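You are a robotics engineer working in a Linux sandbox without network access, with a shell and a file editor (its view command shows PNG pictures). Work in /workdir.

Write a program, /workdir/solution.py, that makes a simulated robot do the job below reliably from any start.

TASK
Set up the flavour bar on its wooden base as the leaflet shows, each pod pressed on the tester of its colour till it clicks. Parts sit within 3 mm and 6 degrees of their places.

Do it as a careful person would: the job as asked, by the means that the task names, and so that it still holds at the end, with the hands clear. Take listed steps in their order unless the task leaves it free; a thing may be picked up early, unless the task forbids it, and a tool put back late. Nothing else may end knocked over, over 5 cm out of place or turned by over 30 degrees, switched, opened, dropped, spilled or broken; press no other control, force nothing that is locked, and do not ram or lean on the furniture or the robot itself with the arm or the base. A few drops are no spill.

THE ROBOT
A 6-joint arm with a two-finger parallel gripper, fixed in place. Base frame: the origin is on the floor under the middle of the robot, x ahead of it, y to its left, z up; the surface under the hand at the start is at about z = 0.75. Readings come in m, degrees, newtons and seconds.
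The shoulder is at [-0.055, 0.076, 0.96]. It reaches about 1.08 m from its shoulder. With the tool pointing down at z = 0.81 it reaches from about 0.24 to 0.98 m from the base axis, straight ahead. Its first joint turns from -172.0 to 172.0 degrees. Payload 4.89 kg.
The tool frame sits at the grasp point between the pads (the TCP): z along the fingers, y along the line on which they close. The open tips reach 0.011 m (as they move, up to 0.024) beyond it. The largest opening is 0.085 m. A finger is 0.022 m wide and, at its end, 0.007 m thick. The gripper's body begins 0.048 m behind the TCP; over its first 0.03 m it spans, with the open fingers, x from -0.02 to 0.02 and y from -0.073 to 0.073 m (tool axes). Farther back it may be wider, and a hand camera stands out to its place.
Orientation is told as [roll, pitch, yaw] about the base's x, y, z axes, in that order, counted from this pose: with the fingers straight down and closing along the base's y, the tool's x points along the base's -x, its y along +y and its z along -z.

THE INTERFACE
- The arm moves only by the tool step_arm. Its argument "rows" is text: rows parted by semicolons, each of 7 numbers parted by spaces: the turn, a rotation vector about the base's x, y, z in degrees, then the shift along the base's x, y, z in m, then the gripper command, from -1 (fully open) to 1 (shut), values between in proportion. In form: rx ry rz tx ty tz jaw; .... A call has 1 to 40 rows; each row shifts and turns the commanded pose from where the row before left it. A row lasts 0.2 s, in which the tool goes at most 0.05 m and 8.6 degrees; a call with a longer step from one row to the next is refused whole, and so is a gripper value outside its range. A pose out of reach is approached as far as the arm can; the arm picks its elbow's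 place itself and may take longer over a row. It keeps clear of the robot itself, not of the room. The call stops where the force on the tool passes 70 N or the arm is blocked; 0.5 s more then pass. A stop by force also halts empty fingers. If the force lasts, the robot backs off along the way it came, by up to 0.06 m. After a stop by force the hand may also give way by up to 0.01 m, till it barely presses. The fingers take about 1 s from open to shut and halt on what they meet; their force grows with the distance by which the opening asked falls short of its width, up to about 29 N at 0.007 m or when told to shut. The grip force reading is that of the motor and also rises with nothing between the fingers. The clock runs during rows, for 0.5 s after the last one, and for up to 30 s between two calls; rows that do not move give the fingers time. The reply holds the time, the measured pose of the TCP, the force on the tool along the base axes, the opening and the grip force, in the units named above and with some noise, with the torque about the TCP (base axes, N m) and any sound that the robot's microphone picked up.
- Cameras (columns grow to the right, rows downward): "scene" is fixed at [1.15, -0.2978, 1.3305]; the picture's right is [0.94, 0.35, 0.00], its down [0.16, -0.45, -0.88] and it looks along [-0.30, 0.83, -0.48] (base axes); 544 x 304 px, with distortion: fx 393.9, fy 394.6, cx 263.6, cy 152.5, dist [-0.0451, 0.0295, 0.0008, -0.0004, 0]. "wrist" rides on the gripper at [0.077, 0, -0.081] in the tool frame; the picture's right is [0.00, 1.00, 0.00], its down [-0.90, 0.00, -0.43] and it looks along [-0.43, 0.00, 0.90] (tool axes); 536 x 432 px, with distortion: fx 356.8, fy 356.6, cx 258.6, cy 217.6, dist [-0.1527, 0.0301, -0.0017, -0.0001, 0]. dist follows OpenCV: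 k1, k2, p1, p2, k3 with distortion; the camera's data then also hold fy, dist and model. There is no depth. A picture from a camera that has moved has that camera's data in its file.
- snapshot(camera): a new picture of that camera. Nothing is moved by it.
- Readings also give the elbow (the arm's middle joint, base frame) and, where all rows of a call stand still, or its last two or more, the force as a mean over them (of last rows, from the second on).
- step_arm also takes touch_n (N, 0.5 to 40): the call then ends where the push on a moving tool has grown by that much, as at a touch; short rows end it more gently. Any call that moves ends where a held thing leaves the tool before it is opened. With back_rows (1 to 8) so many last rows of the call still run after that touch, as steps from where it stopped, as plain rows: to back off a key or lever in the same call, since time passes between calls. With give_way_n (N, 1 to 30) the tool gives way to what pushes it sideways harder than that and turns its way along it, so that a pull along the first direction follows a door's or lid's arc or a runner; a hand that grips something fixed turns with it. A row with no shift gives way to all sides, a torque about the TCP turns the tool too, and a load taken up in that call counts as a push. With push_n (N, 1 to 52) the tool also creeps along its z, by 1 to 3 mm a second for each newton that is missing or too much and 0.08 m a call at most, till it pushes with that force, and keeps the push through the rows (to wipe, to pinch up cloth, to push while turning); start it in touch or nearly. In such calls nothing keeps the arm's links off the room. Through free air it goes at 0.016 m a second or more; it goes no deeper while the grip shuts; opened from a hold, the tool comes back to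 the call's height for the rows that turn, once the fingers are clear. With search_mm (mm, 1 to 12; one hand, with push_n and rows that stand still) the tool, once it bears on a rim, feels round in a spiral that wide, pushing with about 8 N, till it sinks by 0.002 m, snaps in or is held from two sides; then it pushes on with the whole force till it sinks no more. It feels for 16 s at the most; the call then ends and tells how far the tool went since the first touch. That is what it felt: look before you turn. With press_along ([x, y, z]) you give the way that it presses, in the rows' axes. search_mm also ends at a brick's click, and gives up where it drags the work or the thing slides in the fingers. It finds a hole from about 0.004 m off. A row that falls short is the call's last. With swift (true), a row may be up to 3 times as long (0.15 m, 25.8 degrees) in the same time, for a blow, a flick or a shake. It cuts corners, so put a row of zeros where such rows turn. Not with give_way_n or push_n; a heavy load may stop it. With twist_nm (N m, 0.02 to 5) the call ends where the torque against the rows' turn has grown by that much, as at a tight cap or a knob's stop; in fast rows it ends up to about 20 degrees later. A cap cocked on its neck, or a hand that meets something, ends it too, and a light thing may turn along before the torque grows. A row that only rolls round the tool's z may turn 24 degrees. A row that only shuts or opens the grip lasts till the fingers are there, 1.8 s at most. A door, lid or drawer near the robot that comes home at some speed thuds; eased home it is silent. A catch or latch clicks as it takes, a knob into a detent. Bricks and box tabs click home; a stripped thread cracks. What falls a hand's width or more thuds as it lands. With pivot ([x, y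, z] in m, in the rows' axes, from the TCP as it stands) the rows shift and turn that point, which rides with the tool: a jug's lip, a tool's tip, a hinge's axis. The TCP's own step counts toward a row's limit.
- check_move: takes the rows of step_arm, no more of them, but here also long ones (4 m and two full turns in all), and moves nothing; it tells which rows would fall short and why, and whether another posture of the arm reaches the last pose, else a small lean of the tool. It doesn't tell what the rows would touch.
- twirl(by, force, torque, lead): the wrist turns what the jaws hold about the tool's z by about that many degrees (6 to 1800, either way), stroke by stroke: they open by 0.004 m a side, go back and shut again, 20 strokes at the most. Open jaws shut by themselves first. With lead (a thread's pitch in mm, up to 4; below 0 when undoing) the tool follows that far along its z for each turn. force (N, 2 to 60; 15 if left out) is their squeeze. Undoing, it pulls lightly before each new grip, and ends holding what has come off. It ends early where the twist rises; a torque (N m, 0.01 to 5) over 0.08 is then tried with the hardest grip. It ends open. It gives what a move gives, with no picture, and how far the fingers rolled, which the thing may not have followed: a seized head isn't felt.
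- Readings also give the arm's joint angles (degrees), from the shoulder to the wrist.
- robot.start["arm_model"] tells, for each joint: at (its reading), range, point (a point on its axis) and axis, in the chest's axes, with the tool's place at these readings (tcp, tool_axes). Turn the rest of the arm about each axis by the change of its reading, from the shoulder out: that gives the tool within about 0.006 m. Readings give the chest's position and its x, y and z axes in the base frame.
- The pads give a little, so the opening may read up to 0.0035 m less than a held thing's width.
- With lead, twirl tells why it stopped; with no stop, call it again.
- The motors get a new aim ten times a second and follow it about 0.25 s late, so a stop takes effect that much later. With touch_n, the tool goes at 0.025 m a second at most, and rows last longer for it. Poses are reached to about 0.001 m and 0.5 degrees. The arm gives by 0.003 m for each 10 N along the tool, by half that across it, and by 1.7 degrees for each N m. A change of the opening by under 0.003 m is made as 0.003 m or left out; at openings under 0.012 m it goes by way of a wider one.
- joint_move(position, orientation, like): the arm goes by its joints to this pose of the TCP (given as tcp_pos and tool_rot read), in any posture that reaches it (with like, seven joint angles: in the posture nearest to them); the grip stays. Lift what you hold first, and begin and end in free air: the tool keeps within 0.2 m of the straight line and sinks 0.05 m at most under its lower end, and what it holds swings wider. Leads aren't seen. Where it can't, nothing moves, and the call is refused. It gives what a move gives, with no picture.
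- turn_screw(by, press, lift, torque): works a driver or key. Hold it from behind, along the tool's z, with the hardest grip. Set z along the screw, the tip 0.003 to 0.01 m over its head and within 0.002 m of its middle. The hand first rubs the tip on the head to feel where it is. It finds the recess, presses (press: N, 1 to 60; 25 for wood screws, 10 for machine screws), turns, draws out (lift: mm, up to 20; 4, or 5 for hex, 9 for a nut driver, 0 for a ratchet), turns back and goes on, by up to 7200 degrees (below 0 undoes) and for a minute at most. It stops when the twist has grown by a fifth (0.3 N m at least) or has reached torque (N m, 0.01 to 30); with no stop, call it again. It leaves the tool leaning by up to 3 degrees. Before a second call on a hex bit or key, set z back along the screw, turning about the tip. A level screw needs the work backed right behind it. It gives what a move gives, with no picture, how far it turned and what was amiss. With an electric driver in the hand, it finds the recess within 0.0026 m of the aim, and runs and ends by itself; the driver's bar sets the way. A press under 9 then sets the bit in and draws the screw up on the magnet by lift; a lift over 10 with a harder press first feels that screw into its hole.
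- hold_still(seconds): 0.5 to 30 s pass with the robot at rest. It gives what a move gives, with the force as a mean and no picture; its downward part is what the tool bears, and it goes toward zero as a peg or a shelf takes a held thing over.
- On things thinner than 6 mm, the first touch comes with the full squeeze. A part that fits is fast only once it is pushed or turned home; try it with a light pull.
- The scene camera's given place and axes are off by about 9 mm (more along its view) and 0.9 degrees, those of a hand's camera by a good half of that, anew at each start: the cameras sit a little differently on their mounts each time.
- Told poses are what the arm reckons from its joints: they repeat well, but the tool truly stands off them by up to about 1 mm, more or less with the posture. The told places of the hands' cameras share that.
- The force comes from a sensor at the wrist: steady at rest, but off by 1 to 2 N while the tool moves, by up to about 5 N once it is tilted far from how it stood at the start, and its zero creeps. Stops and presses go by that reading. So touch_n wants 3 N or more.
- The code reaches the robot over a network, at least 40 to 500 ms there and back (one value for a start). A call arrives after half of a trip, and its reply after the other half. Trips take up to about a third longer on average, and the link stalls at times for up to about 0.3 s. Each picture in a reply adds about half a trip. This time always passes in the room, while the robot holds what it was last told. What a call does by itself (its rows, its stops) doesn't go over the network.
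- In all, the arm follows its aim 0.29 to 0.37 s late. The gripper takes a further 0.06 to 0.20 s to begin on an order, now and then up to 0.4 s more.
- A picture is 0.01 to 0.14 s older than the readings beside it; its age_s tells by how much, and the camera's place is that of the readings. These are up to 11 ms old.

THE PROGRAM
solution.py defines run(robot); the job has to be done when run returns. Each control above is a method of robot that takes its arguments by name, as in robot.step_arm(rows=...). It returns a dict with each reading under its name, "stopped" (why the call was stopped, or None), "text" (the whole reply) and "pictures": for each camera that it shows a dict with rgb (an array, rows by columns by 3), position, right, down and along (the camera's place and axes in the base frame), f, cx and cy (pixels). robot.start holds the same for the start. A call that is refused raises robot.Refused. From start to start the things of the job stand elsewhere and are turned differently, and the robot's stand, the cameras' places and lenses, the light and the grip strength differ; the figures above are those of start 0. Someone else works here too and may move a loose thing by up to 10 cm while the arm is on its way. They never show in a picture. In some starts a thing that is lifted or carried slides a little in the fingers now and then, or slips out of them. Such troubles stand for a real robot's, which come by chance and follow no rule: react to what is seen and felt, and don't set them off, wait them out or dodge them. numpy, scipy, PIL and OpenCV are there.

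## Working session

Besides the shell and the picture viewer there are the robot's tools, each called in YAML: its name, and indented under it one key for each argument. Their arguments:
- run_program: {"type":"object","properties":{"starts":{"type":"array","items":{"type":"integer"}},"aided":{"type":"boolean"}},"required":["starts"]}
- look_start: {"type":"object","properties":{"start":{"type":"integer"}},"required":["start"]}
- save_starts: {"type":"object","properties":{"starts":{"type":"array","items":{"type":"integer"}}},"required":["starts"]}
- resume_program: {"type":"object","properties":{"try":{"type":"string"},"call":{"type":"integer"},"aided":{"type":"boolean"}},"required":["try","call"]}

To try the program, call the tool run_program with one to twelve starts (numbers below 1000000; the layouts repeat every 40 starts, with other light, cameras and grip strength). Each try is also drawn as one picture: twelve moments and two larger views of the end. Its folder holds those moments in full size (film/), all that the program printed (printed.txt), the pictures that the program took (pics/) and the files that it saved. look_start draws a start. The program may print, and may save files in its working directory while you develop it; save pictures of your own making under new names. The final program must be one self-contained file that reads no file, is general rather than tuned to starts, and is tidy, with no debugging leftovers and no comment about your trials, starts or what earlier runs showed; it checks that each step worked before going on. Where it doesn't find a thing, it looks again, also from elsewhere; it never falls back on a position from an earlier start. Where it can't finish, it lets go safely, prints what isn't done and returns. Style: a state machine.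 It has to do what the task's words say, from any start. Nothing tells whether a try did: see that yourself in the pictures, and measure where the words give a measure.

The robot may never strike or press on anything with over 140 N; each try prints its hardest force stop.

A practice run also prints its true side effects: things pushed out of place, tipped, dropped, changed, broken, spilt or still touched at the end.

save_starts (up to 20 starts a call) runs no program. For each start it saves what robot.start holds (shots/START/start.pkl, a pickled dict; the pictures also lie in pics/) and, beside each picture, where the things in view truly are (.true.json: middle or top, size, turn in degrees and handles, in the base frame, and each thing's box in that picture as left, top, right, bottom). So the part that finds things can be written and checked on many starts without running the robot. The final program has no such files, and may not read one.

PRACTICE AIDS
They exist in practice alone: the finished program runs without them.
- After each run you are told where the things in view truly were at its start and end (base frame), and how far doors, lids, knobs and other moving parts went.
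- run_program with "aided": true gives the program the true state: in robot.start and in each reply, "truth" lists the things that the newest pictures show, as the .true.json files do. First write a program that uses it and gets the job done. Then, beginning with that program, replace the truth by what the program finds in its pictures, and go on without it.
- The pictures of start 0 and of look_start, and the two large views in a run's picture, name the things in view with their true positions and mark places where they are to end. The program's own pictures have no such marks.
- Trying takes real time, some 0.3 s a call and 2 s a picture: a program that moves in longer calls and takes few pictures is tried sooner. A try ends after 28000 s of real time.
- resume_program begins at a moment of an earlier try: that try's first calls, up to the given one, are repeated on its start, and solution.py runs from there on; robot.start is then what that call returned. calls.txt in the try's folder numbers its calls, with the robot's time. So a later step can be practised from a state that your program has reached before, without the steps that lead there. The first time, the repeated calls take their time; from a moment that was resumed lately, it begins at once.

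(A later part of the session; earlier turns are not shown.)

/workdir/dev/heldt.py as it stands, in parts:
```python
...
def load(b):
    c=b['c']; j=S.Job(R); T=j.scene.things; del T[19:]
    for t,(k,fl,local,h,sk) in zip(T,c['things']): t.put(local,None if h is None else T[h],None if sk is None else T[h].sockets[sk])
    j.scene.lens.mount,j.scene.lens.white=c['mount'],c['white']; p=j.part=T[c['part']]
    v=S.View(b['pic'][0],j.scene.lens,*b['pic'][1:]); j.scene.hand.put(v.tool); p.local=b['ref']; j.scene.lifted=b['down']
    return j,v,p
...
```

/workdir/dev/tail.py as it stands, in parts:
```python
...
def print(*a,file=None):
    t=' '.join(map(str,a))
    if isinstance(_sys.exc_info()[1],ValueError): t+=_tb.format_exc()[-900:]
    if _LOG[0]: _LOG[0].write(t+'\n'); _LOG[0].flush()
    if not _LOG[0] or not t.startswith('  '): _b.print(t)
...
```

run_program:
  starts: [92,93,94,95,96,97,98,99,100,101,102,103]

```text
start 92: the program ran to its end; ended at 905 s after 412 calls; force stops 0; side effects: none; picture: runs/034_start92/film.png
truly, at the start (base frame, m): flavour bar base middle [0.598, 0.423, 0.764], turned -153.0 degrees; tobacco plate middle [0.751, 0.199, 0.78], turned -45.0 degrees; tobacco tester middle [0.429, 0.635, 0.796], turned -45.0 degrees; menthol plate middle [0.686, 0.264, 0.78], turned -45.0 degrees; menthol tester middle [0.494, 0.57, 0.796], turned -45.0 degrees; vanilla plate middle [0.783, 0.167, 0.78], turned -45.0 degrees; vanilla tester middle [0.396, 0.668, 0.796], turned -45.0 degrees; cherry plate middle [0.718, 0.232, 0.78], turned -45.0 degrees; cherry tester middle [0.461, 0.602, 0.796], turned -45.0 degrees; grooved post middle [0.739, 0.284, 0.834], turned -45.0 degrees; grooved post middle [0.803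, 0.22, 0.834], turned -45.0 degrees; header board middle [0.812, 0.293, 0.788], turned -45.0 degrees; tobacco pod middle [0.455, 0.466, 0.759], turned -153.0 degrees; menthol pod middle [0.5, 0.508, 0.759], turned -165.0 degrees; vanilla pod middle [0.381, 0.588, 0.781], turned -45.0 degrees; cherry pod middle [0.33, 0.672, 0.758], turned -164.0 degrees
truly, at the end (base frame, m): flavour bar base middle [0.598, 0.423, 0.764], turned -153.0 degrees; tobacco plate middle [0.649, 0.494, 0.787], turned -154.0 degrees; tobacco tester middle [0.667, 0.46, 0.799], turned -155.0 degrees; menthol plate middle [0.603, 0.47, 0.786], turned -153.0 degrees; menthol tester middle [0.621, 0.436, 0.798], turned -153.0 degrees; vanilla plate middle [0.557, 0.447, 0.786], turned -154.0 degrees; vanilla tester middle [0.574, 0.413, 0.798], turned -153.0 degrees; cherry plate middle [0.511, 0.424, 0.785], turned -154.0 degrees; cherry tester middle [0.527, 0.39, 0.797], turned -153.0 degrees; grooved post middle [0.694, 0.428, 0.835], turned -153.0 degrees; grooved post middle [0.536, 0.349, 0.833], turned -153.0 degrees; header board middle [0.613, 0.387, 0.902], turned -154.0 degrees; tobacco pod middle [0.667, 0.46, 0.848], turned 24.0 degrees; menthol pod middle [0.62, 0.436, 0.847], turned 27.0 degrees; vanilla pod middle [0.573, 0.413, 0.846], turned 27.0 degrees; cherry pod middle [0.526, 0.389, 0.846], turned -153.0 degrees
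The flavour bar is set up.

start 93: the program ran to its end; ended at 1065 s after 529 calls; force stops 0; side effects: none; picture: runs/034_start93/film.png
truly, at the start (base frame, m): flavour bar base middle [0.692, 0.506, 0.765], turned 80.0 degrees; tobacco plate middle [0.827, 0.269, 0.78], turned -48.0 degrees; tobacco tester middle [0.497, 0.71, 0.796], turned -46.0 degrees; menthol plate middle [0.765, 0.337, 0.78], turned -48.0 degrees; menthol tester middle [0.561, 0.643, 0.796], turned -46.0 degrees; vanilla plate middle [0.858, 0.235, 0.78], turned -48.0 degrees; vanilla tester middle [0.465, 0.743, 0.796], turned -46.0 degrees; cherry plate middle [0.796, 0.303, 0.78], turned -48.0 degrees; cherry tester middle [0.529, 0.676, 0.796], turned -46.0 degrees; grooved post middle [0.819, 0.353, 0.834], turned -48.0 degrees; grooved post middle [0.88, 0.287, 0.834], turned -48.0 degrees; header board middle [0.893, 0.36, 0.788], turned -48.0 degrees; tobacco pod middle [0.513, 0.597, 0.781], turned -46.0 degrees; menthol pod middle [0.568, 0.572, 0.759], turned 46.0 degrees; vanilla pod middle [0.451, 0.588, 0.756], turned 93.0 degrees; cherry pod middle [0.485, 0.557, 0.756], turned 16.0 degrees
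truly, at the end (base frame, m): flavour bar base middle [0.692, 0.506, 0.765], turned 80.0 degrees; tobacco plate middle [0.719, 0.422, 0.787], turned 80.0 degrees; tobacco tester middle [0.681, 0.429, 0.799], turned 80.0 degrees; menthol plate middle [0.727, 0.473, 0.787], turned 80.0 degrees; menthol tester middle [0.69, 0.48, 0.799], turned 80.0 degrees; vanilla plate middle [0.736, 0.524, 0.787], turned 80.0 degrees; vanilla tester middle [0.699, 0.531, 0.799], turned 80.0 degrees; cherry plate middle [0.745, 0.576, 0.787], turned 80.0 degrees; cherry tester middle [0.708, 0.582, 0.799], turned 80.0 degrees; grooved post middle [0.64, 0.425, 0.835], turned -100.0 degrees; grooved post middle [0.669, 0.599, 0.835], turned -100.0 degrees; header board middle [0.655, 0.511, 0.903], turned 80.0 degrees; tobacco pod middle [0.681, 0.429, 0.848], turned -100.0 degrees; menthol pod middle [0.69, 0.48, 0.848], turned 80.0 degrees; vanilla pod middle [0.699, 0.531, 0.848], turned 81.0 degrees; cherry pod middle [0.708, 0.582, 0.848], turned 80.0 degrees
post: stopped in row 5: the held thing left the tool; the commanded pose is now the measured one
post: it is no longer where it was
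The flavour bar is set up.

start 94: the program ran to its end; ended at 1023 s after 457 calls; force stops 0; side effects: none; picture: runs/034_start94/film.png
truly, at the start (base frame, m): flavour bar base middle [0.722, 0.387, 0.764], turned -120.0 degrees; tobacco plate middle [0.892, 0.199, 0.78], turned -45.0 degrees; tobacco tester middle [0.57, 0.635, 0.796], turned -45.0 degrees; menthol tester middle [0.635, 0.57, 0.796], turned -45.0 degrees; vanilla plate middle [0.925, 0.167, 0.78], turned -45.0 degrees; vanilla tester middle [0.537, 0.668, 0.796], turned -45.0 degrees; cherry plate middle [0.86, 0.232, 0.78], turned -45.0 degrees; cherry tester middle [0.602, 0.602, 0.796], turned -45.0 degrees; grooved post middle [0.88, 0.284, 0.834], turned -45.0 degrees; grooved post middle [0.944, 0.22, 0.834], turned -45.0 degrees; header board middle [0.954, 0.293, 0.788], turned -45.0 degrees; tobacco pod middle [0.645, 0.488, 0.759], turned 136.0 degrees; menthol pod middle [0.555, 0.555, 0.781], turned -45.0 degrees; vanilla pod middle [0.672, 0.535, 0.759], turned -174.0 degrees; cherry pod middle [0.44, 0.599, 0.756], turned -128.0 degrees
truly, at the end (base frame, m): flavour bar base middle [0.722, 0.387, 0.764], turned -120.0 degrees; tobacco plate middle [0.726, 0.474, 0.787], turned -119.0 degrees; tobacco tester middle [0.759, 0.455, 0.799], turned -119.0 degrees; menthol plate middle [0.7, 0.429, 0.786], turned -120.0 degrees; menthol tester middle [0.733, 0.41, 0.798], turned -119.0 degrees; vanilla plate middle [0.674, 0.383, 0.785], turned -119.0 degrees; vanilla tester middle [0.708, 0.365, 0.797], turned -120.0 degrees; cherry plate middle [0.649, 0.338, 0.784], turned -119.0 degrees; cherry tester middle [0.682, 0.32, 0.797], turned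 -119.0 degrees; grooved post middle [0.799, 0.444, 0.835], turned -120.0 degrees; grooved post middle [0.711, 0.29, 0.833], turned -120.0 degrees; header board middle [0.754, 0.366, 0.902], turned -120.0 degrees; tobacco pod middle [0.759, 0.455, 0.847], turned 62.0 degrees; menthol pod middle [0.733, 0.41, 0.847], turned -120.0 degrees; vanilla pod middle [0.707, 0.365, 0.846], turned 60.0 degrees; cherry pod middle [0.681, 0.319, 0.845], turned 61.0 degrees
The flavour bar is set up.

start 95: the program ran to its end; ended at 824 s after 428 calls; force stops 0; side effects: none; picture: runs/034_start95/film.png
truly, at the start (base frame, m): flavour bar base middle [0.712, 0.475, 0.764], turned 58.0 degrees; tobacco plate middle [0.89, 0.268, 0.78], turned -49.0 degrees; tobacco tester middle [0.57, 0.706, 0.796], turned -45.0 degrees; menthol plate middle [0.829, 0.337, 0.78], turned -49.0 degrees; menthol tester middle [0.635, 0.641, 0.796], turned -45.0 degrees; vanilla plate middle [0.92, 0.233, 0.78], turned -49.0 degrees; vanilla tester middle [0.537, 0.738, 0.796], turned -45.0 degrees; cherry plate middle [0.859, 0.302, 0.78], turned -49.0 degrees; cherry tester middle [0.602, 0.673, 0.796], turned -45.0 degrees; grooved post middle [0.883, 0.352, 0.834], turned -49.0 degrees; grooved post middle [0.943, 0.285, 0.834], turned -49.0 degrees; header board middle [0.957, 0.357, 0.788], turned -49.0 degrees; tobacco pod middle [0.587, 0.593, 0.781], turned -45.0 degrees; menthol pod middle [0.651, 0.573, 0.759], turned -7.0 degrees; vanilla pod middle [0.603, 0.535, 0.759], turned -89.0 degrees; cherry pod middle [0.531, 0.582, 0.756], turned -137.0 degrees
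truly, at the end (base frame, m): flavour bar base middle [0.712, 0.475, 0.764], turned 58.0 degrees; tobacco plate middle [0.703, 0.387, 0.785], turned 58.0 degrees; tobacco tester middle [0.671, 0.408, 0.797], turned 58.0 degrees; menthol plate middle [0.731, 0.43, 0.785], turned 57.0 degrees; menthol tester middle [0.7, 0.451, 0.797], turned 57.0 degrees; vanilla plate middle [0.759, 0.475, 0.786], turned 58.0 degrees; vanilla tester middle [0.727, 0.495, 0.798], turned 57.0 degrees; cherry plate middle [0.787, 0.518, 0.787], turned 57.0 degrees; cherry tester middle [0.755, 0.539, 0.799], turned 58.0 degrees; grooved post middle [0.727, 0.568, 0.835], turned -122.0 degrees; grooved post middle [0.632, 0.419, 0.833], turned -122.0 degrees; header board middle [0.677, 0.492, 0.902], turned 58.0 degrees; tobacco pod middle [0.671, 0.407, 0.845], turned -122.0 degrees; menthol pod middle [0.699, 0.451, 0.846], turned 57.0 degrees; vanilla pod middle [0.727, 0.494, 0.847], turned 57.0 degrees; cherry pod middle [0.755, 0.538, 0.847], turned 58.0 degrees
The flavour bar is set up.

start 96: the program ran to its end; ended at 868 s after 494 calls; force stops 0; side effects: none; picture: runs/034_start96/film.png
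truly, at the start (base frame, m): flavour bar base middle [0.558, 0.392, 0.764], turned 85.0 degrees; tobacco plate middle [0.751, 0.199, 0.78], turned -45.0 degrees; tobacco tester middle [0.429, 0.635, 0.796], turned -45.0 degrees; menthol plate middle [0.686, 0.264, 0.78], turned -45.0 degrees; menthol tester middle [0.494, 0.57, 0.796], turned -45.0 degrees; vanilla plate middle [0.783, 0.167, 0.78], turned -45.0 degrees; vanilla tester middle [0.396, 0.668, 0.796], turned -45.0 degrees; cherry plate middle [0.718, 0.232, 0.78], turned -45.0 degrees; cherry tester middle [0.461, 0.602, 0.796], turned -45.0 degrees; grooved post middle [0.739, 0.284, 0.834], turned -45.0 degrees; grooved post middle [0.803, 0.22, 0.834], turned -45.0 degrees; header board middle [0.812, 0.293, 0.788], turned -45.0 degrees; tobacco pod middle [0.361, 0.538, 0.756], turned 57.0 degrees; menthol pod middle [0.411, 0.489, 0.756], turned 135.0 degrees; vanilla pod middle [0.381, 0.588, 0.781], turned -45.0 degrees; cherry pod middle [0.427, 0.704, 0.759], turned 63.0 degrees
truly, at the end (base frame, m): flavour bar base middle [0.558, 0.392, 0.764], turned 85.0 degrees; tobacco plate middle [0.591, 0.31, 0.785], turned 85.0 degrees; tobacco tester middle [0.553, 0.314, 0.797], turned 86.0 degrees; menthol plate middle [0.595, 0.362, 0.786], turned 85.0 degrees; menthol tester middle [0.558, 0.366, 0.797], turned 85.0 degrees; vanilla plate middle [0.6, 0.415, 0.786], turned 85.0 degrees; vanilla tester middle [0.562, 0.417, 0.798], turned 85.0 degrees; cherry plate middle [0.604, 0.466, 0.787], turned 85.0 degrees; cherry tester middle [0.566, 0.469, 0.799], turned 85.0 degrees; grooved post middle [0.512, 0.306, 0.833], turned -95.0 degrees; grooved post middle [0.527, 0.481, 0.835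], turned -95.0 degrees; header board middle [0.519, 0.393, 0.902], turned 85.0 degrees; tobacco pod middle [0.553, 0.313, 0.845], turned 86.0 degrees; menthol pod middle [0.557, 0.365, 0.846], turned 85.0 degrees; vanilla pod middle [0.562, 0.417, 0.847], turned -95.0 degrees; cherry pod middle [0.566, 0.468, 0.848], turned 85.0 degrees
cherry plate: it was set down
The flavour bar is set up.

start 97: the program ran to its end; ended at 767 s after 435 calls; force stops 0; side effects: none; picture: runs/034_start97/film.png
truly, at the start (base frame, m): flavour bar base middle [0.488, 0.422, 0.764], turned 58.0 degrees; tobacco plate middle [0.721, 0.234, 0.78], turned -45.0 degrees; tobacco tester middle [0.399, 0.671, 0.796], turned -47.0 degrees; menthol plate middle [0.656, 0.298, 0.78], turned -45.0 degrees; menthol tester middle [0.462, 0.604, 0.796], turned -47.0 degrees; vanilla plate middle [0.754, 0.201, 0.78], turned -45.0 degrees; vanilla tester middle [0.368, 0.705, 0.796], turned -47.0 degrees; cherry plate middle [0.689, 0.266, 0.78], turned -45.0 degrees; cherry tester middle [0.43, 0.638, 0.796], turned -47.0 degrees; grooved post middle [0.709, 0.318, 0.834], turned -45.0 degrees; grooved post middle [0.773, 0.254, 0.834], turned -45.0 degrees; header board middle [0.782, 0.328, 0.788], turned -45.0 degrees; tobacco pod middle [0.412, 0.558, 0.781], turned -47.0 degrees; menthol pod middle [0.38, 0.525, 0.756], turned -142.0 degrees; vanilla pod middle [0.35, 0.626, 0.781], turned -47.0 degrees; cherry pod middle [0.307, 0.718, 0.758], turned 167.0 degrees
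truly, at the end (base frame, m): flavour bar base middle [0.488, 0.422, 0.764], turned 58.0 degrees; tobacco plate middle [0.48, 0.335, 0.784], turned 58.0 degrees; tobacco tester middle [0.448, 0.355, 0.796], turned 58.0 degrees; menthol plate middle [0.507, 0.379, 0.785], turned 58.0 degrees; menthol tester middle [0.476, 0.399, 0.797], turned 58.0 degrees; vanilla plate middle [0.536, 0.422, 0.786], turned 58.0 degrees; vanilla tester middle [0.503, 0.443, 0.798], turned 58.0 degrees; cherry plate middle [0.563, 0.466, 0.787], turned 58.0 degrees; cherry tester middle [0.531, 0.487, 0.799], turned 58.0 degrees; grooved post middle [0.408, 0.367, 0.833], turned -122.0 degrees; grooved post middle [0.502, 0.516, 0.835], turned -122.0 degrees; header board middle [0.454, 0.44, 0.902], turned 58.0 degrees; tobacco pod middle [0.448, 0.354, 0.845], turned -122.0 degrees; menthol pod middle [0.475, 0.399, 0.846], turned 58.0 degrees; vanilla pod middle [0.503, 0.442, 0.847], turned -122.0 degrees; cherry pod middle [0.531, 0.487, 0.847], turned 58.0 degrees
The flavour bar is set up.

start 98: the program ran to its end; ended at 853 s after 431 calls; force stops 0; side effects: none; picture: runs/034_start98/film.png
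truly, at the start (base frame, m): flavour bar base middle [0.717, 0.421, 0.764], turned 56.0 degrees; tobacco plate middle [0.857, 0.235, 0.78], turned -45.0 degrees; tobacco tester middle [0.535, 0.67, 0.796], turned -45.0 degrees; menthol plate middle [0.792, 0.3, 0.78], turned -45.0 degrees; menthol tester middle [0.6, 0.605, 0.796], turned -45.0 degrees; vanilla plate middle [0.89, 0.202, 0.78], turned -45.0 degrees; vanilla tester middle [0.502, 0.703, 0.796], turned -45.0 degrees; cherry plate middle [0.824, 0.267, 0.78], turned -45.0 degrees; cherry tester middle [0.567, 0.638, 0.796], turned -45.0 degrees; grooved post middle [0.845, 0.319, 0.834], turned -45.0 degrees; grooved post middle [0.909, 0.255, 0.834], turned -45.0 degrees; header board middle [0.919, 0.329, 0.788], turned -45.0 degrees; tobacco pod middle [0.47, 0.571, 0.756], turned 47.0 degrees; menthol pod middle [0.555, 0.5, 0.757], turned 153.0 degrees; vanilla pod middle [0.487, 0.623, 0.781], turned -45.0 degrees; cherry pod middle [0.404, 0.638, 0.756], turned 36.0 degrees
truly, at the end (base frame, m): flavour bar base middle [0.717, 0.421, 0.764], turned 56.0 degrees; tobacco plate middle [0.707, 0.334, 0.785], turned 56.0 degrees; tobacco tester middle [0.675, 0.355, 0.797], turned 56.0 degrees; menthol plate middle [0.735, 0.377, 0.786], turned 56.0 degrees; menthol tester middle [0.704, 0.398, 0.797], turned 56.0 degrees; vanilla plate middle [0.765, 0.42, 0.786], turned 56.0 degrees; vanilla tester middle [0.733, 0.441, 0.798], turned 56.0 degrees; cherry plate middle [0.793, 0.463, 0.787], turned 56.0 degrees; cherry tester middle [0.762, 0.484, 0.799], turned 56.0 degrees; grooved post middle [0.635, 0.369, 0.833], turned -124.0 degrees; grooved post middle [0.734, 0.515, 0.835],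 turned -124.0 degrees; header board middle [0.684, 0.44, 0.902], turned 56.0 degrees; tobacco pod middle [0.675, 0.355, 0.845], turned 56.0 degrees; menthol pod middle [0.704, 0.398, 0.846], turned 56.0 degrees; vanilla pod middle [0.733, 0.441, 0.847], turned -124.0 degrees; cherry pod middle [0.762, 0.484, 0.848], turned 57.0 degrees
The flavour bar is set up.

start 99: the program ran to its end; ended at 820 s after 449 calls; force stops 0; side effects: none; picture: runs/034_start99/film.png
truly, at the start (base frame, m): flavour bar base middle [0.749, 0.422, 0.764], turned -146.0 degrees; tobacco plate middle [0.892, 0.199, 0.78], turned -45.0 degrees; tobacco tester middle [0.57, 0.635, 0.796], turned -45.0 degrees; menthol plate middle [0.827, 0.264, 0.78], turned -45.0 degrees; menthol tester middle [0.635, 0.57, 0.796], turned -45.0 degrees; vanilla plate middle [0.925, 0.167, 0.78], turned -45.0 degrees; vanilla tester middle [0.537, 0.668, 0.796], turned -45.0 degrees; cherry plate middle [0.86, 0.232, 0.78], turned -45.0 degrees; cherry tester middle [0.602, 0.602, 0.796], turned -45.0 degrees; grooved post middle [0.88, 0.284, 0.834], turned -45.0 degrees; grooved post middle [0.944, 0.22, 0.834], turned -45.0 degrees; header board middle [0.954, 0.293, 0.788], turned -45.0 degrees; tobacco pod middle [0.521, 0.522, 0.756], turned 26.0 degrees; menthol pod middle [0.483, 0.565, 0.756], turned -134.0 degrees; vanilla pod middle [0.523, 0.588, 0.781], turned -45.0 degrees; cherry pod middle [0.49, 0.62, 0.781], turned -45.0 degrees
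truly, at the end (base frame, m): flavour bar base middle [0.749, 0.422, 0.764], turned -146.0 degrees; tobacco plate middle [0.79, 0.499, 0.787], turned -146.0 degrees; tobacco tester middle [0.812, 0.468, 0.799], turned -146.0 degrees; menthol plate middle [0.747, 0.47, 0.786], turned -146.0 degrees; menthol tester middle [0.769, 0.438, 0.798], turned -146.0 degrees; vanilla plate middle [0.704, 0.44, 0.786], turned -146.0 degrees; vanilla tester middle [0.726, 0.409, 0.798], turned -146.0 degrees; cherry plate middle [0.661, 0.411, 0.785], turned -145.0 degrees; cherry tester middle [0.683, 0.38, 0.797], turned -146.0 degrees; grooved post middle [0.697, 0.34, 0.833], turned -146.0 degrees; grooved post middle [0.843, 0.439, 0.835], turned 34.0 degrees; header board middle [0.77, 0.39, 0.902], turned -146.0 degrees; tobacco pod middle [0.812, 0.467, 0.848], turned 35.0 degrees; menthol pod middle [0.769, 0.438, 0.847], turned 35.0 degrees; vanilla pod middle [0.726, 0.409, 0.846], turned -145.0 degrees; cherry pod middle [0.683, 0.38, 0.846], turned -146.0 degrees
tobacco plate: stopped in row 5: the held thing left the tool; the commanded pose is now the measured one
header: stopped in row 5: the held thing left the tool; the commanded pose is now the measured one
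The flavour bar is set up.

start 100: the program ran to its end; ended at 869 s after 429 calls; force stops 0; side effects: none; picture: runs/034_start100/film.png
truly, at the start (base frame, m): flavour bar base middle [0.671, 0.426, 0.764], turned 41.0 degrees; tobacco plate middle [0.857, 0.235, 0.78], turned -45.0 degrees; tobacco tester middle [0.535, 0.67, 0.796], turned -45.0 degrees; menthol plate middle [0.792, 0.3, 0.78], turned -45.0 degrees; menthol tester middle [0.6, 0.605, 0.796], turned -45.0 degrees; vanilla plate middle [0.89, 0.202, 0.78], turned -45.0 degrees; vanilla tester middle [0.502, 0.703, 0.796], turned -45.0 degrees; cherry plate middle [0.824, 0.267, 0.78], turned -45.0 degrees; cherry tester middle [0.567, 0.638, 0.796], turned -45.0 degrees; grooved post middle [0.845, 0.319, 0.834], turned -45.0 degrees; grooved post middle [0.909, 0.255, 0.834], turned -45.0 degrees; header board middle [0.919, 0.329, 0.788], turned -45.0 degrees; tobacco pod middle [0.591, 0.508, 0.759], turned 35.0 degrees; menthol pod middle [0.52, 0.59, 0.781], turned -45.0 degrees; vanilla pod middle [0.626, 0.543, 0.759], turned -175.0 degrees; cherry pod middle [0.538, 0.502, 0.756], turned -144.0 degrees
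truly, at the end (base frame, m): flavour bar base middle [0.671, 0.426, 0.764], turned 41.0 degrees; tobacco plate middle [0.638, 0.345, 0.784], turned 41.0 degrees; tobacco tester middle [0.614, 0.373, 0.796], turned 41.0 degrees; menthol plate middle [0.677, 0.379, 0.785], turned 41.0 degrees; menthol tester middle [0.653, 0.408, 0.797], turned 41.0 degrees; vanilla plate middle [0.716, 0.413, 0.786], turned 41.0 degrees; vanilla tester middle [0.692, 0.441, 0.798], turned 41.0 degrees; cherry plate middle [0.756, 0.447, 0.787], turned 41.0 degrees; cherry tester middle [0.731, 0.476, 0.799], turned 40.0 degrees; grooved post middle [0.579, 0.396, 0.833], turned -139.0 degrees; grooved post middle [0.712, 0.511, 0.835], turned -139.0 degrees; header board middle [0.644, 0.453, 0.902], turned 41.0 degrees; tobacco pod middle [0.613, 0.373, 0.845], turned 41.0 degrees; menthol pod middle [0.652, 0.407, 0.846], turned -139.0 degrees; vanilla pod middle [0.692, 0.441, 0.847], turned 41.0 degrees; cherry pod middle [0.731, 0.475, 0.847], turned 40.0 degrees
The flavour bar is set up.

start 101: the program ran to its end; ended at 1074 s after 502 calls; force stops 0; side effects: none; picture: runs/034_start101/film.png
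truly, at the start (base frame, m): flavour bar base middle [0.79, 0.469, 0.765], turned 130.0 degrees; tobacco plate middle [0.923, 0.228, 0.78], turned -49.0 degrees; tobacco tester middle [0.605, 0.67, 0.796], turned -45.0 degrees; menthol plate middle [0.863, 0.297, 0.78], turned -49.0 degrees; menthol tester middle [0.67, 0.605, 0.796], turned -45.0 degrees; vanilla plate middle [0.954, 0.193, 0.78], turned -49.0 degrees; vanilla tester middle [0.573, 0.703, 0.796], turned -45.0 degrees; cherry plate middle [0.893, 0.262, 0.78], turned -49.0 degrees; cherry tester middle [0.638, 0.638, 0.796], turned -45.0 degrees; grooved post middle [0.917, 0.313, 0.834], turned -49.0 degrees; grooved post middle [0.976, 0.245, 0.834], turned -49.0 degrees; header board middle [0.991, 0.318, 0.788], turned -49.0 degrees; tobacco pod middle [0.531, 0.589, 0.756], turned 45.0 degrees; menthol pod middle [0.594, 0.52, 0.756], turned -120.0 degrees; vanilla pod middle [0.558, 0.623, 0.781], turned -45.0 degrees; cherry pod middle [0.474, 0.636, 0.756], turned 103.0 degrees
truly, at the end (base frame, m): flavour bar base middle [0.79, 0.469, 0.765], turned 130.0 degrees; tobacco plate middle [0.87, 0.435, 0.787], turned -50.0 degrees; tobacco tester middle [0.841, 0.41, 0.799], turned 130.0 degrees; menthol plate middle [0.837, 0.474, 0.787], turned 130.0 degrees; menthol tester middle [0.808, 0.45, 0.799], turned 130.0 degrees; vanilla plate middle [0.804, 0.514, 0.787], turned 130.0 degrees; vanilla tester middle [0.775, 0.49, 0.799], turned 130.0 degrees; cherry plate middle [0.77, 0.554, 0.787], turned -50.0 degrees; grooved post middle [0.817, 0.377, 0.835], turned -50.0 degrees; grooved post middle [0.704, 0.512, 0.835], turned -50.0 degrees; header board middle [0.761, 0.444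, 0.903], turned 130.0 degrees; tobacco pod middle [0.841, 0.41, 0.848], turned 129.0 degrees; menthol pod middle [0.808, 0.45, 0.848], turned 130.0 degrees; vanilla pod middle [0.775, 0.49, 0.848], turned -50.0 degrees; cherry pod middle [0.742, 0.53, 0.848], turned 131.0 degrees; tester holder middle [0.599, 0.631, 0.762], turned -45.0 degrees
cherry plate: it was set down
The flavour bar is set up.

start 102: the program ran to its end; ended at 874 s after 437 calls; force stops 0; side effects: none; picture: runs/034_start102/film.png
truly, at the start (base frame, m): flavour bar base middle [0.689, 0.449, 0.765], turned 36.0 degrees; tobacco plate middle [0.859, 0.17, 0.78], turned -51.0 degrees; tobacco tester middle [0.535, 0.6, 0.796], turned -45.0 degrees; menthol plate middle [0.801, 0.242, 0.78], turned -51.0 degrees; menthol tester middle [0.6, 0.535, 0.796], turned -45.0 degrees; vanilla plate middle [0.888, 0.134, 0.78], turned -51.0 degrees; vanilla tester middle [0.502, 0.632, 0.796], turned -45.0 degrees; cherry plate middle [0.83, 0.206, 0.78], turned -51.0 degrees; cherry tester middle [0.567, 0.567, 0.796], turned -45.0 degrees; grooved post middle [0.855, 0.255, 0.834], turned -51.0 degrees; grooved post middle [0.912, 0.185, 0.834], turned -51.0 degrees; header board middle [0.93, 0.257, 0.788], turned -51.0 degrees; tobacco pod middle [0.499, 0.478, 0.756], turned 56.0 degrees; menthol pod middle [0.52, 0.52, 0.781], turned -45.0 degrees; vanilla pod middle [0.487, 0.552, 0.781], turned -45.0 degrees; cherry pod middle [0.418, 0.548, 0.756], turned -165.0 degrees
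truly, at the end (base frame, m): flavour bar base middle [0.688, 0.449, 0.765], turned 36.0 degrees; tobacco plate middle [0.65, 0.371, 0.787], turned 36.0 degrees; tobacco tester middle [0.627, 0.402, 0.799], turned 36.0 degrees; menthol plate middle [0.691, 0.402, 0.787], turned 36.0 degrees; menthol tester middle [0.669, 0.432, 0.799], turned 36.0 degrees; vanilla plate middle [0.733, 0.432, 0.787], turned 36.0 degrees; vanilla tester middle [0.71, 0.463, 0.799], turned 36.0 degrees; cherry plate middle [0.775, 0.463, 0.787], turned 36.0 degrees; cherry tester middle [0.753, 0.494, 0.799], turned 36.0 degrees; grooved post middle [0.595, 0.428, 0.835], turned -144.0 degrees; grooved post middle [0.737, 0.532, 0.835], turned -144.0 degrees; header board middle [0.666, 0.48, 0.903], turned 36.0 degrees; tobacco pod middle [0.627, 0.402, 0.848], turned 36.0 degrees; menthol pod middle [0.669, 0.432, 0.848], turned -144.0 degrees; vanilla pod middle [0.71, 0.463, 0.848], turned -144.0 degrees; cherry pod middle [0.753, 0.494, 0.848], turned 36.0 degrees
The flavour bar is set up.

start 103: the program ran to its end; ended at 989 s after 471 calls; force stops 0; side effects: none; picture: runs/034_start103/film.png
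truly, at the start (base frame, m): flavour bar base middle [0.67, 0.441, 0.764], turned 29.0 degrees; tobacco plate middle [0.857, 0.235, 0.78], turned -45.0 degrees; tobacco tester middle [0.535, 0.67, 0.796], turned -45.0 degrees; menthol plate middle [0.792, 0.3, 0.78], turned -45.0 degrees; menthol tester middle [0.6, 0.605, 0.796], turned -45.0 degrees; vanilla plate middle [0.89, 0.202, 0.78], turned -45.0 degrees; vanilla tester middle [0.502, 0.703, 0.796], turned -45.0 degrees; cherry plate middle [0.824, 0.267, 0.78], turned -45.0 degrees; cherry tester middle [0.567, 0.638, 0.796], turned -45.0 degrees; grooved post middle [0.845, 0.319, 0.834], turned -45.0 degrees; grooved post middle [0.909, 0.255, 0.834], turned -45.0 degrees; header board middle [0.919, 0.329, 0.788], turned -45.0 degrees; tobacco pod middle [0.594, 0.535, 0.759], turned 145.0 degrees; menthol pod middle [0.461, 0.579, 0.756], turned -149.0 degrees; vanilla pod middle [0.487, 0.623, 0.781], turned -45.0 degrees; cherry pod middle [0.617, 0.665, 0.759], turned -145.0 degrees
truly, at the end (base frame, m): flavour bar base middle [0.67, 0.441, 0.764], turned 29.0 degrees; tobacco plate middle [0.621, 0.368, 0.784], turned 29.0 degrees; tobacco tester middle [0.602, 0.402, 0.796], turned 29.0 degrees; menthol plate middle [0.666, 0.393, 0.785], turned 29.0 degrees; menthol tester middle [0.648, 0.427, 0.797], turned 29.0 degrees; vanilla plate middle [0.712, 0.418, 0.786], turned 29.0 degrees; vanilla tester middle [0.694, 0.452, 0.798], turned 29.0 degrees; cherry plate middle [0.757, 0.444, 0.787], turned 29.0 degrees; cherry tester middle [0.739, 0.478, 0.799], turned 29.0 degrees; grooved post middle [0.574, 0.431, 0.833], turned -151.0 degrees; grooved post middle [0.728, 0.516, 0.835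], turned -151.0 degrees; header board middle [0.65, 0.473, 0.902], turned 29.0 degrees; tobacco pod middle [0.602, 0.401, 0.845], turned -152.0 degrees; menthol pod middle [0.648, 0.426, 0.846], turned 29.0 degrees; vanilla pod middle [0.693, 0.451, 0.847], turned -151.0 degrees; cherry pod middle [0.738, 0.477, 0.847], turned 29.0 degrees
The flavour bar is set up.
```

```bash
cd /workdir; cmp solution.py dev/sol_v034.py && echo same; ls runs/034_start101 runs/034_start101/film; for s in 92 93 94 95 96 97 98 99 100 101 102 103; do echo "$s: $(tr '\n' '|' < runs/034_start$s/printed.txt | cut -c1-260)"; done; head -c 600 runs/034_start101/calls.txt
```

```text
same
runs/034_start101:
calls.txt
film
film.png
pics
printed.txt
solution.py

runs/034_start101/film:
00_0s.png
01_42s.png
02_78s.png
03_116s.png
04_173s.png
05_258s.png
06_321s.png
07_446s.png
08_660s.png
09_821s.png
10_961s.png
11_1074s.png
92: The flavour bar is set up.|
93: post: stopped in row 5: the held thing left the tool; the commanded pose is now the measured one|post: it is no longer where it was|The flavour bar is set up.|
94: The flavour bar is set up.|
95: The flavour bar is set up.|
96: cherry plate: it was set down|The flavour bar is set up.|
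97: The flavour bar is set up.|
98: The flavour bar is set up.|
99: tobacco plate: stopped in row 5: the held thing left the tool; the commanded pose is now the measured one|header: stopped in row 5: the held thing left the tool; the commanded pose is now the measured one|The flavour bar is set up.|
100: The flavour bar is set up.|
101: cherry plate: it was set down|The flavour bar is set up.|
102: The flavour bar is set up.|
103: The flavour bar is set up.|
1 2.4 s step_arm
2 2.6 s snapshot
3 7.4 s step_arm
4 7.7 s snapshot
5 11.8 s step_arm
6 12.1 s snapshot
7 16.2 s step_arm
8 16.5 s snapshot
9 20.0 s step_arm
10 20.2 s snapshot
11 23.1 s step_arm
12 23.4 s snapshot
13 26.9 s step_arm
14 27.1 s snapshot
15 31.1 s step_arm
16 31.3 s snapshot
17 33.0 s step_arm
18 33.3 s snapshot
19 36.2 s step_arm
20 40.1 s step_arm
21 40.3 s snapshot
22 42.0 s step_arm
23 45.2 s step_arm
24 46.7 s step_arm
25 48.2 s step_arm
26 50.1 s step_arm
27 53.6 s step_arm
28 53.9 s snapshot
29 55.7 s step_arm
30 57.8 s step_arm
31 58.1 s snapshot
32 59.7 s step_arm
33 62
```

View /workdir/runs/034_start101/film.png

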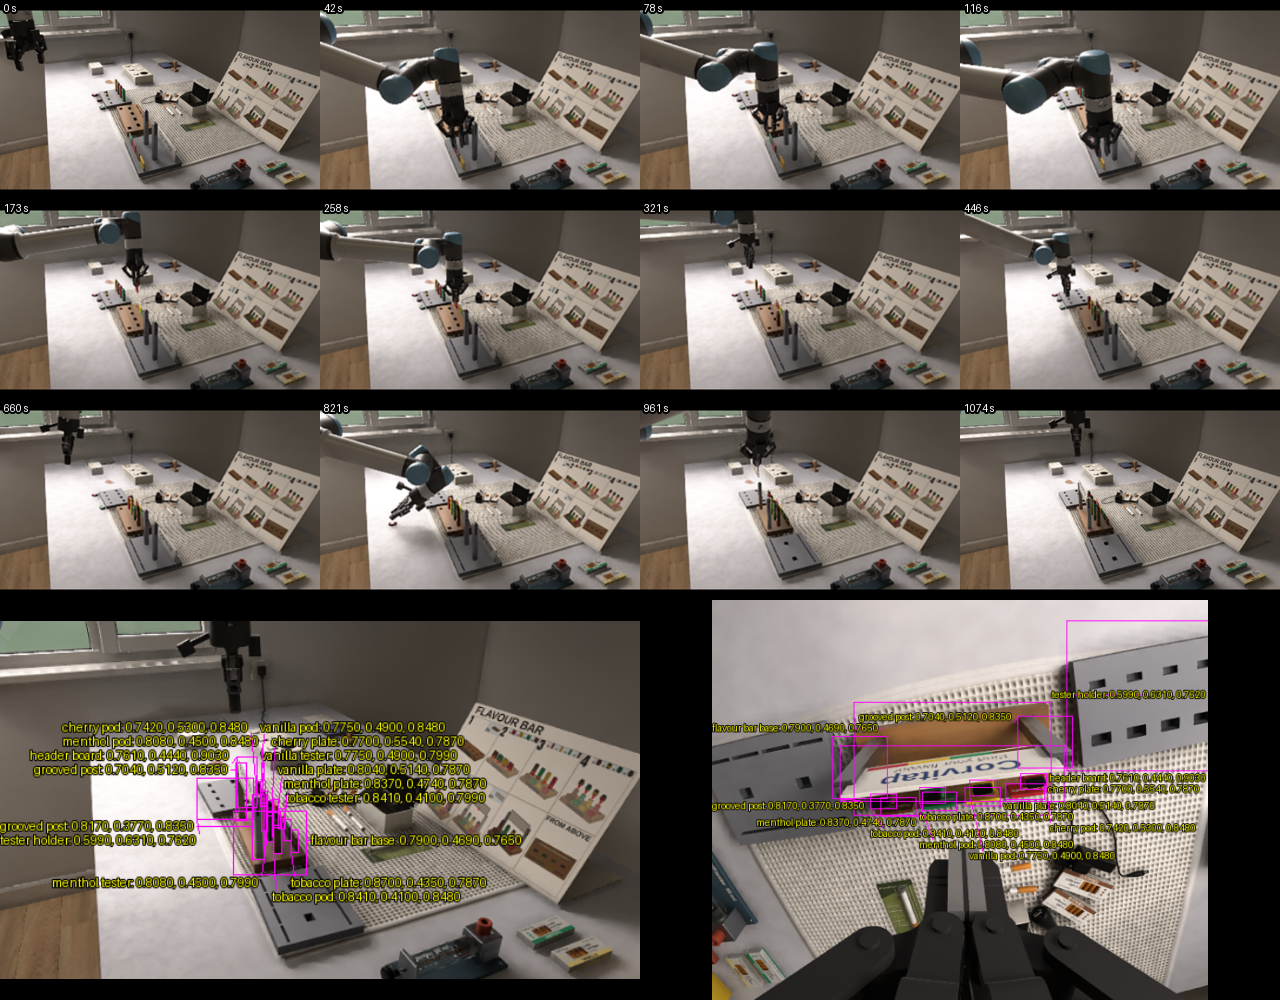

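```bash
cd /workdir; cat > /tmp/m.py <<'E'
import numpy as np
# base; tobacco plate, tester; menthol plate, tester; vanilla plate, tester; cherry plate, tester; post, post; header; 4 pods  (mm, degrees)
D={
92:"598 423 764 -153;649 494 787 -154;667 460 799 -155;603 470 786 -153;621 436 798 -153;557 447 786 -154;574 413 798 -153;511 424 785 -154;527 390 797 -153;694 428 835 -153;536 349 833 -153;613 387 902 -154;667 460 848 24;620 436 847 27;573 413 846 27;526 389 846 -153",
93:"692 506 765 80;719 422 787 80;681 429 799 80;727 473 787 80;690 480 799 80;736 524 787 80;699 531 799 80;745 576 787 80;708 582 799 80;640 425 835 -100;669 599 835 -100;655 511 903 80;681 429 848 -100;690 480 848 80;699 531 848 81;708 582 848 80",
94:"722 387 764 -120;726 474 787 -119;759 455 799 -119;700 429 786 -120;733 410 798 -119;674 383 785 -119;708 365 797 -120;649 338 784 -119;682 320 797 -119;799 444 835 -120;711 290 833 -120;754 366 902 -120;759 455 847 62;733 410 847 -120;707 365 846 60;681 319 845 61",
95:"712 475 764 58;703 387 785 58;671 408 797 58;731 430 785 57;700 451 797 57;759 475 786 58;727 495 798 57;787 518 787 57;755 539 799 58;727 568 835 -122;632 419 833 -122;677 492 902 58;671 407 845 -122;699 451 846 57;727 494 847 57;755 538 847 58",
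96:"558 392 764 85;591 310 785 85;553 314 797 86;595 362 786 85;558 366 797 85;600 415 786 85;562 417 798 85;604 466 787 85;566 469 799 85;512 306 833 -95;527 481 835 -95;519 393 902 85;553 313 845 86;557 365 846 85;562 417 847 -95;566 468 848 85",
97:"488 422 764 58;480 335 784 58;448 355 796 58;507 379 785 58;476 399 797 58;536 422 786 58;503 443 798 58;563 466 787 58;531 487 799 58;408 367 833 -122;502 516 835 -122;454 440 902 58;448 354 845 -122;475 399 846 58;503 442 847 -122;531 487 847 58",
98:"717 421 764 56;707 334 785 56;675 355 797 56;735 377 786 56;704 398 797 56;765 420 786 56;733 441 798 56;793 463 787 56;762 484 799 56;635 369 833 -124;734 515 835 -124;684 440 902 56;675 355 845 56;704 398 846 56;733 441 847 -124;762 484 848 57",
99:"749 422 764 -146;790 499 787 -146;812 468 799 -146;747 470 786 -146;769 438 798 -146;704 440 786 -146;726 409 798 -146;661 411 785 -145;683 380 797 -146;697 340 833 -146;843 439 835 34;770 390 902 -146;812 467 848 35;769 438 847 35;726 409 846 -145;683 380 846 -146",
100:"671 426 764 41;638 345 784 41;614 373 796 41;677 379 785 41;653 408 797 41;716 413 786 41;692 441 798 41;756 447 787 41;731 476 799 40;579 396 833 -139;712 511 835 -139;644 453 902 41;613 373 845 41;652 407 846 -139;692 441 847 41;731 475 847 40",
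101:"790 469 765 130;870 435 787 -50;841 410 799 130;837 474 787 130;808 450 799 130;804 514 787 130;775 490 799 130;770 554 787 -50;nan nan nan nan;817 377 835 -50;704 512 835 -50;761 444 903 130;841 410 848 129;808 450 848 130;775 490 848 -50;742 530 848 131",
102:"688 449 765 36;650 371 787 36;627 402 799 36;691 402 787 36;669 432 799 36;733 432 787 36;710 463 799 36;775 463 787 36;753 494 799 36;595 428 835 -144;737 532 835 -144;666 480 903 36;627 402 848 36;669 432 848 -144;710 463 848 -144;753 494 848 36",
103:"670 441 764 29;621 368 784 29;602 402 796 29;666 393 785 29;648 427 797 29;712 418 786 29;694 452 798 29;757 444 787 29;739 478 799 29;574 431 833 -151;728 516 835 -151;650 473 902 29;602 401 845 -152;648 426 846 29;693 451 847 -151;738 477 847 29"}
X=(-78,-26,26,78)
for s,t in D.items():
    a=np.array([r.split() for r in t.split(';')],float); b,p=a[0],a[1:]; c,n=np.cos(np.radians(b[3])),np.sin(np.radians(b[3]))
    L=(p[:,:3]-b[:3])@np.array([[c,-n,0],[n,c,0],[0,0,1]])
    W=np.array([q for x in X for q in((x,-40,22),(x,-2,34))]+[(88*np.sign(L[k,0]),38.2,70.5) for k in(8,9)]+[(0,38.2,138)]+[(x,-2,82.5) for x in X])
    e=L-W; yaw=abs((p[:,3]-b[3]+90)%180-90)
    print(s,'xy %.1f  z %.1f  3d %.1f  yaw %.0f'%(np.nanmax(np.hypot(*e[:,:2].T)),np.nanmax(abs(e[:,2])),np.nanmax(np.linalg.norm(e,axis=1)),np.nanmax(yaw)),'pod over tester',p[11:,2]-p[[1,3,5,7],2])
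E
python /tmp/m.py; ls runs/034_start101/pics | tail -8; python - <<'E'
import glob,cv2,numpy as np
f=sorted(glob.glob('/workdir/runs/034_start101/pics/*wrist.png'))[-3:-1]; print(f)
cv2.imwrite('/workdir/v/end101.png',np.hstack([cv2.resize(cv2.imread(x),None,fx=1.4,fy=1.4) for x in f]))
E
```

```text
92 xy 3.1  z 1.5  3d 3.1  yaw 3 pod over tester [49. 49. 48. 49.]
93 xy 1.7  z 0.5  3d 1.7  yaw 1 pod over tester [49. 49. 49. 49.]
94 xy 2.2  z 2.0  3d 2.6  yaw 2 pod over tester [48. 49. 49. 48.]
95 xy 4.2  z 1.5  3d 4.2  yaw 1 pod over tester [48. 49. 49. 48.]
96 xy 2.5  z 1.5  3d 2.5  yaw 1 pod over tester [48. 49. 49. 49.]
97 xy 2.8  z 2.0  3d 2.8  yaw 0 pod over tester [49. 49. 49. 48.]
98 xy 2.7  z 1.5  3d 2.7  yaw 1 pod over tester [48. 49. 49. 49.]
99 xy 1.3  z 1.5  3d 1.9  yaw 1 pod over tester [49. 49. 48. 49.]
100 xy 2.7  z 2.0  3d 2.7  yaw 1 pod over tester [49. 49. 49. 48.]
101 xy 0.9  z 0.5  3d 1.0  yaw 1 pod over tester [49. 49. 49. nan]
102 xy 1.6  z 0.5  3d 1.6  yaw 0 pod over tester [49. 49. 49. 49.]
103 xy 2.0  z 2.0  3d 2.2  yaw 1 pod over tester [49. 49. 49. 48.]
550_wrist.json
550_wrist.png
552_wrist.json
552_wrist.png
555_wrist.json
555_wrist.png
557_wrist.json
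557_wrist.png
['/workdir/runs/034_start101/pics/552_wrist.png', '/workdir/runs/034_start101/pics/555_wrist.png']
```

View /workdir/v/end101.png

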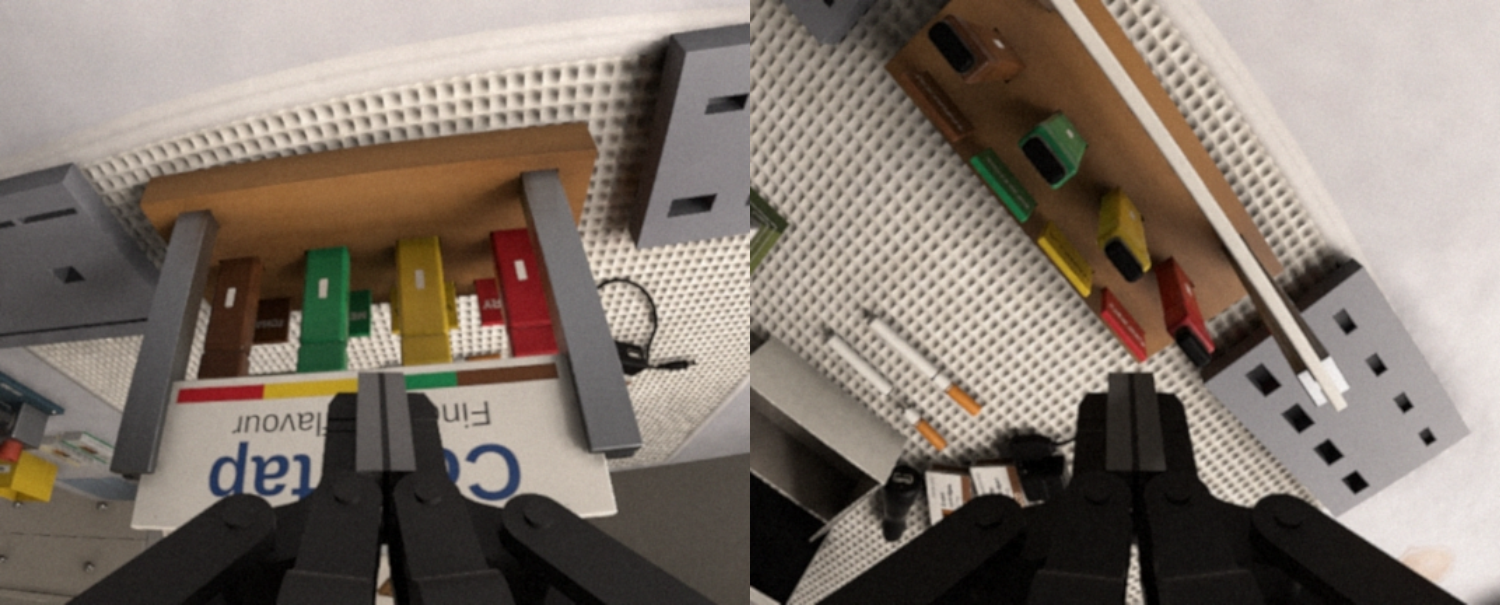

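```bash
cd /workdir; sed -i '/^for s,t in D.items/,$d' /tmp/m.py; cat >> /tmp/m.py <<'E'
N=[f+k for f in 'tmvc' for k in('plate','tester')]+['post','post','header']+[f+'pod' for f in 'tmvc']
np.set_printoptions(precision=1,suppress=True,linewidth=200)
for s,t in D.items():
    a=np.array([r.split() for r in t.split(';')],float); b,p=a[0],a[1:]; c,n=np.cos(np.radians(b[3])),np.sin(np.radians(b[3]))
    L=(p[:,:3]-b[:3])@np.array([[c,-n,0],[n,c,0],[0,0,1]])
    W=np.array([q for x in X for q in((x,-40,22),(x,-2,34))]+[(88*np.sign(L[k,0]),38.2,70.5) for k in(8,9)]+[(0,38.2,138)]+[(x,-2,82.5) for x in X])
    ok=np.isfinite(L[:,0]); e=L-W
    sx,sy,_=np.linalg.lstsq(np.c_[W[ok,:2],np.ones(ok.sum())],e[ok,2],rcond=None)[0]   # slope from the heights alone
    e2=e-np.c_[-sx*W[:,2],-sy*W[:,2],sx*W[:,0]+sy*W[:,1]]
    d=np.linalg.norm(e2,axis=1); k=np.nanargmax(d); k0=np.nanargmax(np.linalg.norm(e,axis=1))
    print(s,'slope deg',np.degrees([sx,sy]),'| level: worst',N[k0],e[k0],'| sloped: worst %.1f'%d[k],N[k],e2[k],'header',e2[10],'posts',e2[8],e2[9])
E
python /tmp/m.py; python - <<'E'
import json
for s in (12,15,16,17):
    t=json.load(open(f'/workdir/shots/{s}/pics/000_scene.true.json'))
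    print(s,[x for x in t['things'] if 'base' in x['name']], [k for k in t if k!='things'])
E
```

```text
92 slope deg [-0.7 -0.2] | level: worst header [3.  0.7 0. ] | sloped: worst 1.4 tpod [-1.3  0.   0.6] header [1.3 0.2 0.1] posts [-0.6  0.7 -0.4] [-0.  -0.7 -0.3]
93 slope deg [-0.  -0.2] | level: worst header [-1.5 -0.9  0. ] | sloped: worst 2.1 header [-1.5 -1.4  0.1] header [-1.5 -1.4  0.1] posts [-0.8 -1.3 -0.4] [-0.4  0.3 -0.4]
94 slope deg [-0.8  0.1] | level: worst cplate [ 0.9  1.3 -2. ] | sloped: worst 1.7 cplate [ 0.6  1.3 -0.8] header [ 0.2  0.3 -0.1] posts [-0.9  0.2 -0.8] [ 0.5  0.9 -0.3]
95 slope deg [ 0.7 -0.1] | level: worst header [-4.1  0.5  0. ] | sloped: worst 2.4 header [-2.4  0.4  0. ] header [-2.4  0.4  0. ] posts [-0.3 -1.7 -0.6] [-1.  -0.1 -0.3]
96 slope deg [ 0.8 -0.2] | level: worst header [-2.4  0.7  0. ] | sloped: worst 1.2 post [-1.1  0.1 -0.6] header [-0.5  0.2  0.2] posts [-0.7 -0.2 -0.1] [-1.1  0.1 -0.6]
97 slope deg [0.9 0.1] | level: worst header [-2.8  0.2  0. ] | sloped: worst 1.4 cpod [ 1.2  0.2 -0.7] header [-0.6  0.5 -0.1] posts [ 0.1  0.7 -0.2] [ 0.2 -0.1 -1. ]
98 slope deg [ 0.8 -0.2] | level: worst header [-2.7 -0.2  0. ] | sloped: worst 1.1 header [-0.8 -0.8  0.2] header [-0.8 -0.8  0.2] posts [ 0.   0.4 -0.1] [ 0.4 -0.  -0.6]
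99 slope deg [-0.7 -0.2] | level: worst post [ 1.   0.7 -1.5] | sloped: worst 1.3 header [-1.2 -0.5  0.1] header [-1.2 -0.5  0.1] posts [ 0.1  0.4 -0.3] [-0.3  0.  -0.4]
100 slope deg [0.9 0.1] | level: worst header [-2.7 -0.1  0. ] | sloped: worst 1.3 mtester [ 1.1  0.3 -0.6] header [-0.5  0.2 -0.1] posts [-0.  -0.3 -0.2] [-0.2 -0.8 -1. ]
101 slope deg [ 0.  -0.2] | level: worst tpod [0.  0.9 0.5] | sloped: worst 1.0 cpod [-0.4 -0.7  0.5] header [-0.5 -0.4  0.1] posts [ 0.2 -0.  -0.4] [ 0.2 -0.2 -0.4]
102 slope deg [-0.  -0.2] | level: worst tplate [ 1.4 -0.8  0. ] | sloped: worst 1.7 tplate [ 1.4 -0.8 -0.1] header [ 0.4 -0.7  0.1] posts [ 0.4 -0.8 -0.4] [ 0.4 -0.1 -0.4]
103 slope deg [0.9 0.1] | level: worst ttester [-0.4  0.9 -2. ] | sloped: worst 1.3 ctester [ 0.8  1.  -0.2] header [ 0.2 -0.2 -0.1] posts [ 0.3 -0.2 -0.2] [ 0.2 -0.6 -1. ]
12 [{'name': 'flavour bar base', 'centre': [0.598, 0.423, 0.764], 'size': [0.23, 0.11, 0.024], 'yaw': -153.0, 'tilt': 1, 'foot_top_z': [0.75, 0.778], 'box': [212, 173, 311, 212]}] ['time_s']
15 [{'name': 'flavour bar base', 'centre': [0.712, 0.474, 0.764], 'size': [0.23, 0.11, 0.024], 'yaw': 58.0, 'tilt': 1, 'foot_top_z': [0.75, 0.777], 'box': [188, 163, 262, 204]}] ['time_s']
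16 [{'name': 'flavour bar base', 'centre': [0.558, 0.392, 0.764], 'size': [0.23, 0.11, 0.024], 'yaw': 85.0, 'tilt': 1, 'foot_top_z': [0.75, 0.778], 'box': [140, 188, 238, 233]}] ['time_s']
17 [{'name': 'flavour bar base', 'centre': [0.488, 0.423, 0.764], 'size': [0.23, 0.11, 0.024], 'yaw': 58.0, 'tilt': 1, 'foot_top_z': [0.75, 0.777], 'box': [213, 183, 315, 225]}] ['time_s']
```

```bash
cd /workdir; awk '{print $4,$5,$6,$7}' runs/034_start*/calls.txt | sort | uniq -c | sort -rn | head -5; ls runs/034_start96/pics | head -3; cat runs/034_start96/pics/$(ls runs/034_start96/pics | grep json | sed -n 20p) | head -c 500; echo; python - <<'E'
import glob,cv2,numpy as np,json
for s,(lo,hi) in {96:(28,52),101:(28,52)}.items():
    f=sorted(glob.glob(f'/workdir/runs/034_start{s}/pics/*wrist.png'))
    ims=[]
    for x in f[19:37]:
        im=cv2.resize(cv2.imread(x),None,fx=.45,fy=.45,interpolation=cv2.INTER_AREA); cv2.putText(im,f"{s}:{x.split('/')[-1][:3]}",(3,14),0,.5,(0,255,255),1); ims.append(im)
    cv2.imwrite(f'/workdir/v/s{s}.png',np.vstack([np.hstack(ims[k:k+6]) for k in (0,6,12)]))
E
```

```text
   3960 step_arm   
   1423 snapshot   
     91 check_move   
000_scene.json
000_scene.png
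000_wrist.json
{"position": [0.5861, 0.2641, 0.9003], "right": [-0.9967, 0.0819, -0.0017], "down": [0.0645, 0.7985, 0.5985], "along": [0.0504, 0.5964, -0.8011], "f": 356.8, "cx": 258.6, "cy": 217.6, "fy": 356.6, "dist": [-0.1527, 0.0301, -0.0017, -0.0001, 0], "model": "radial", "age_s": 0.1}
```

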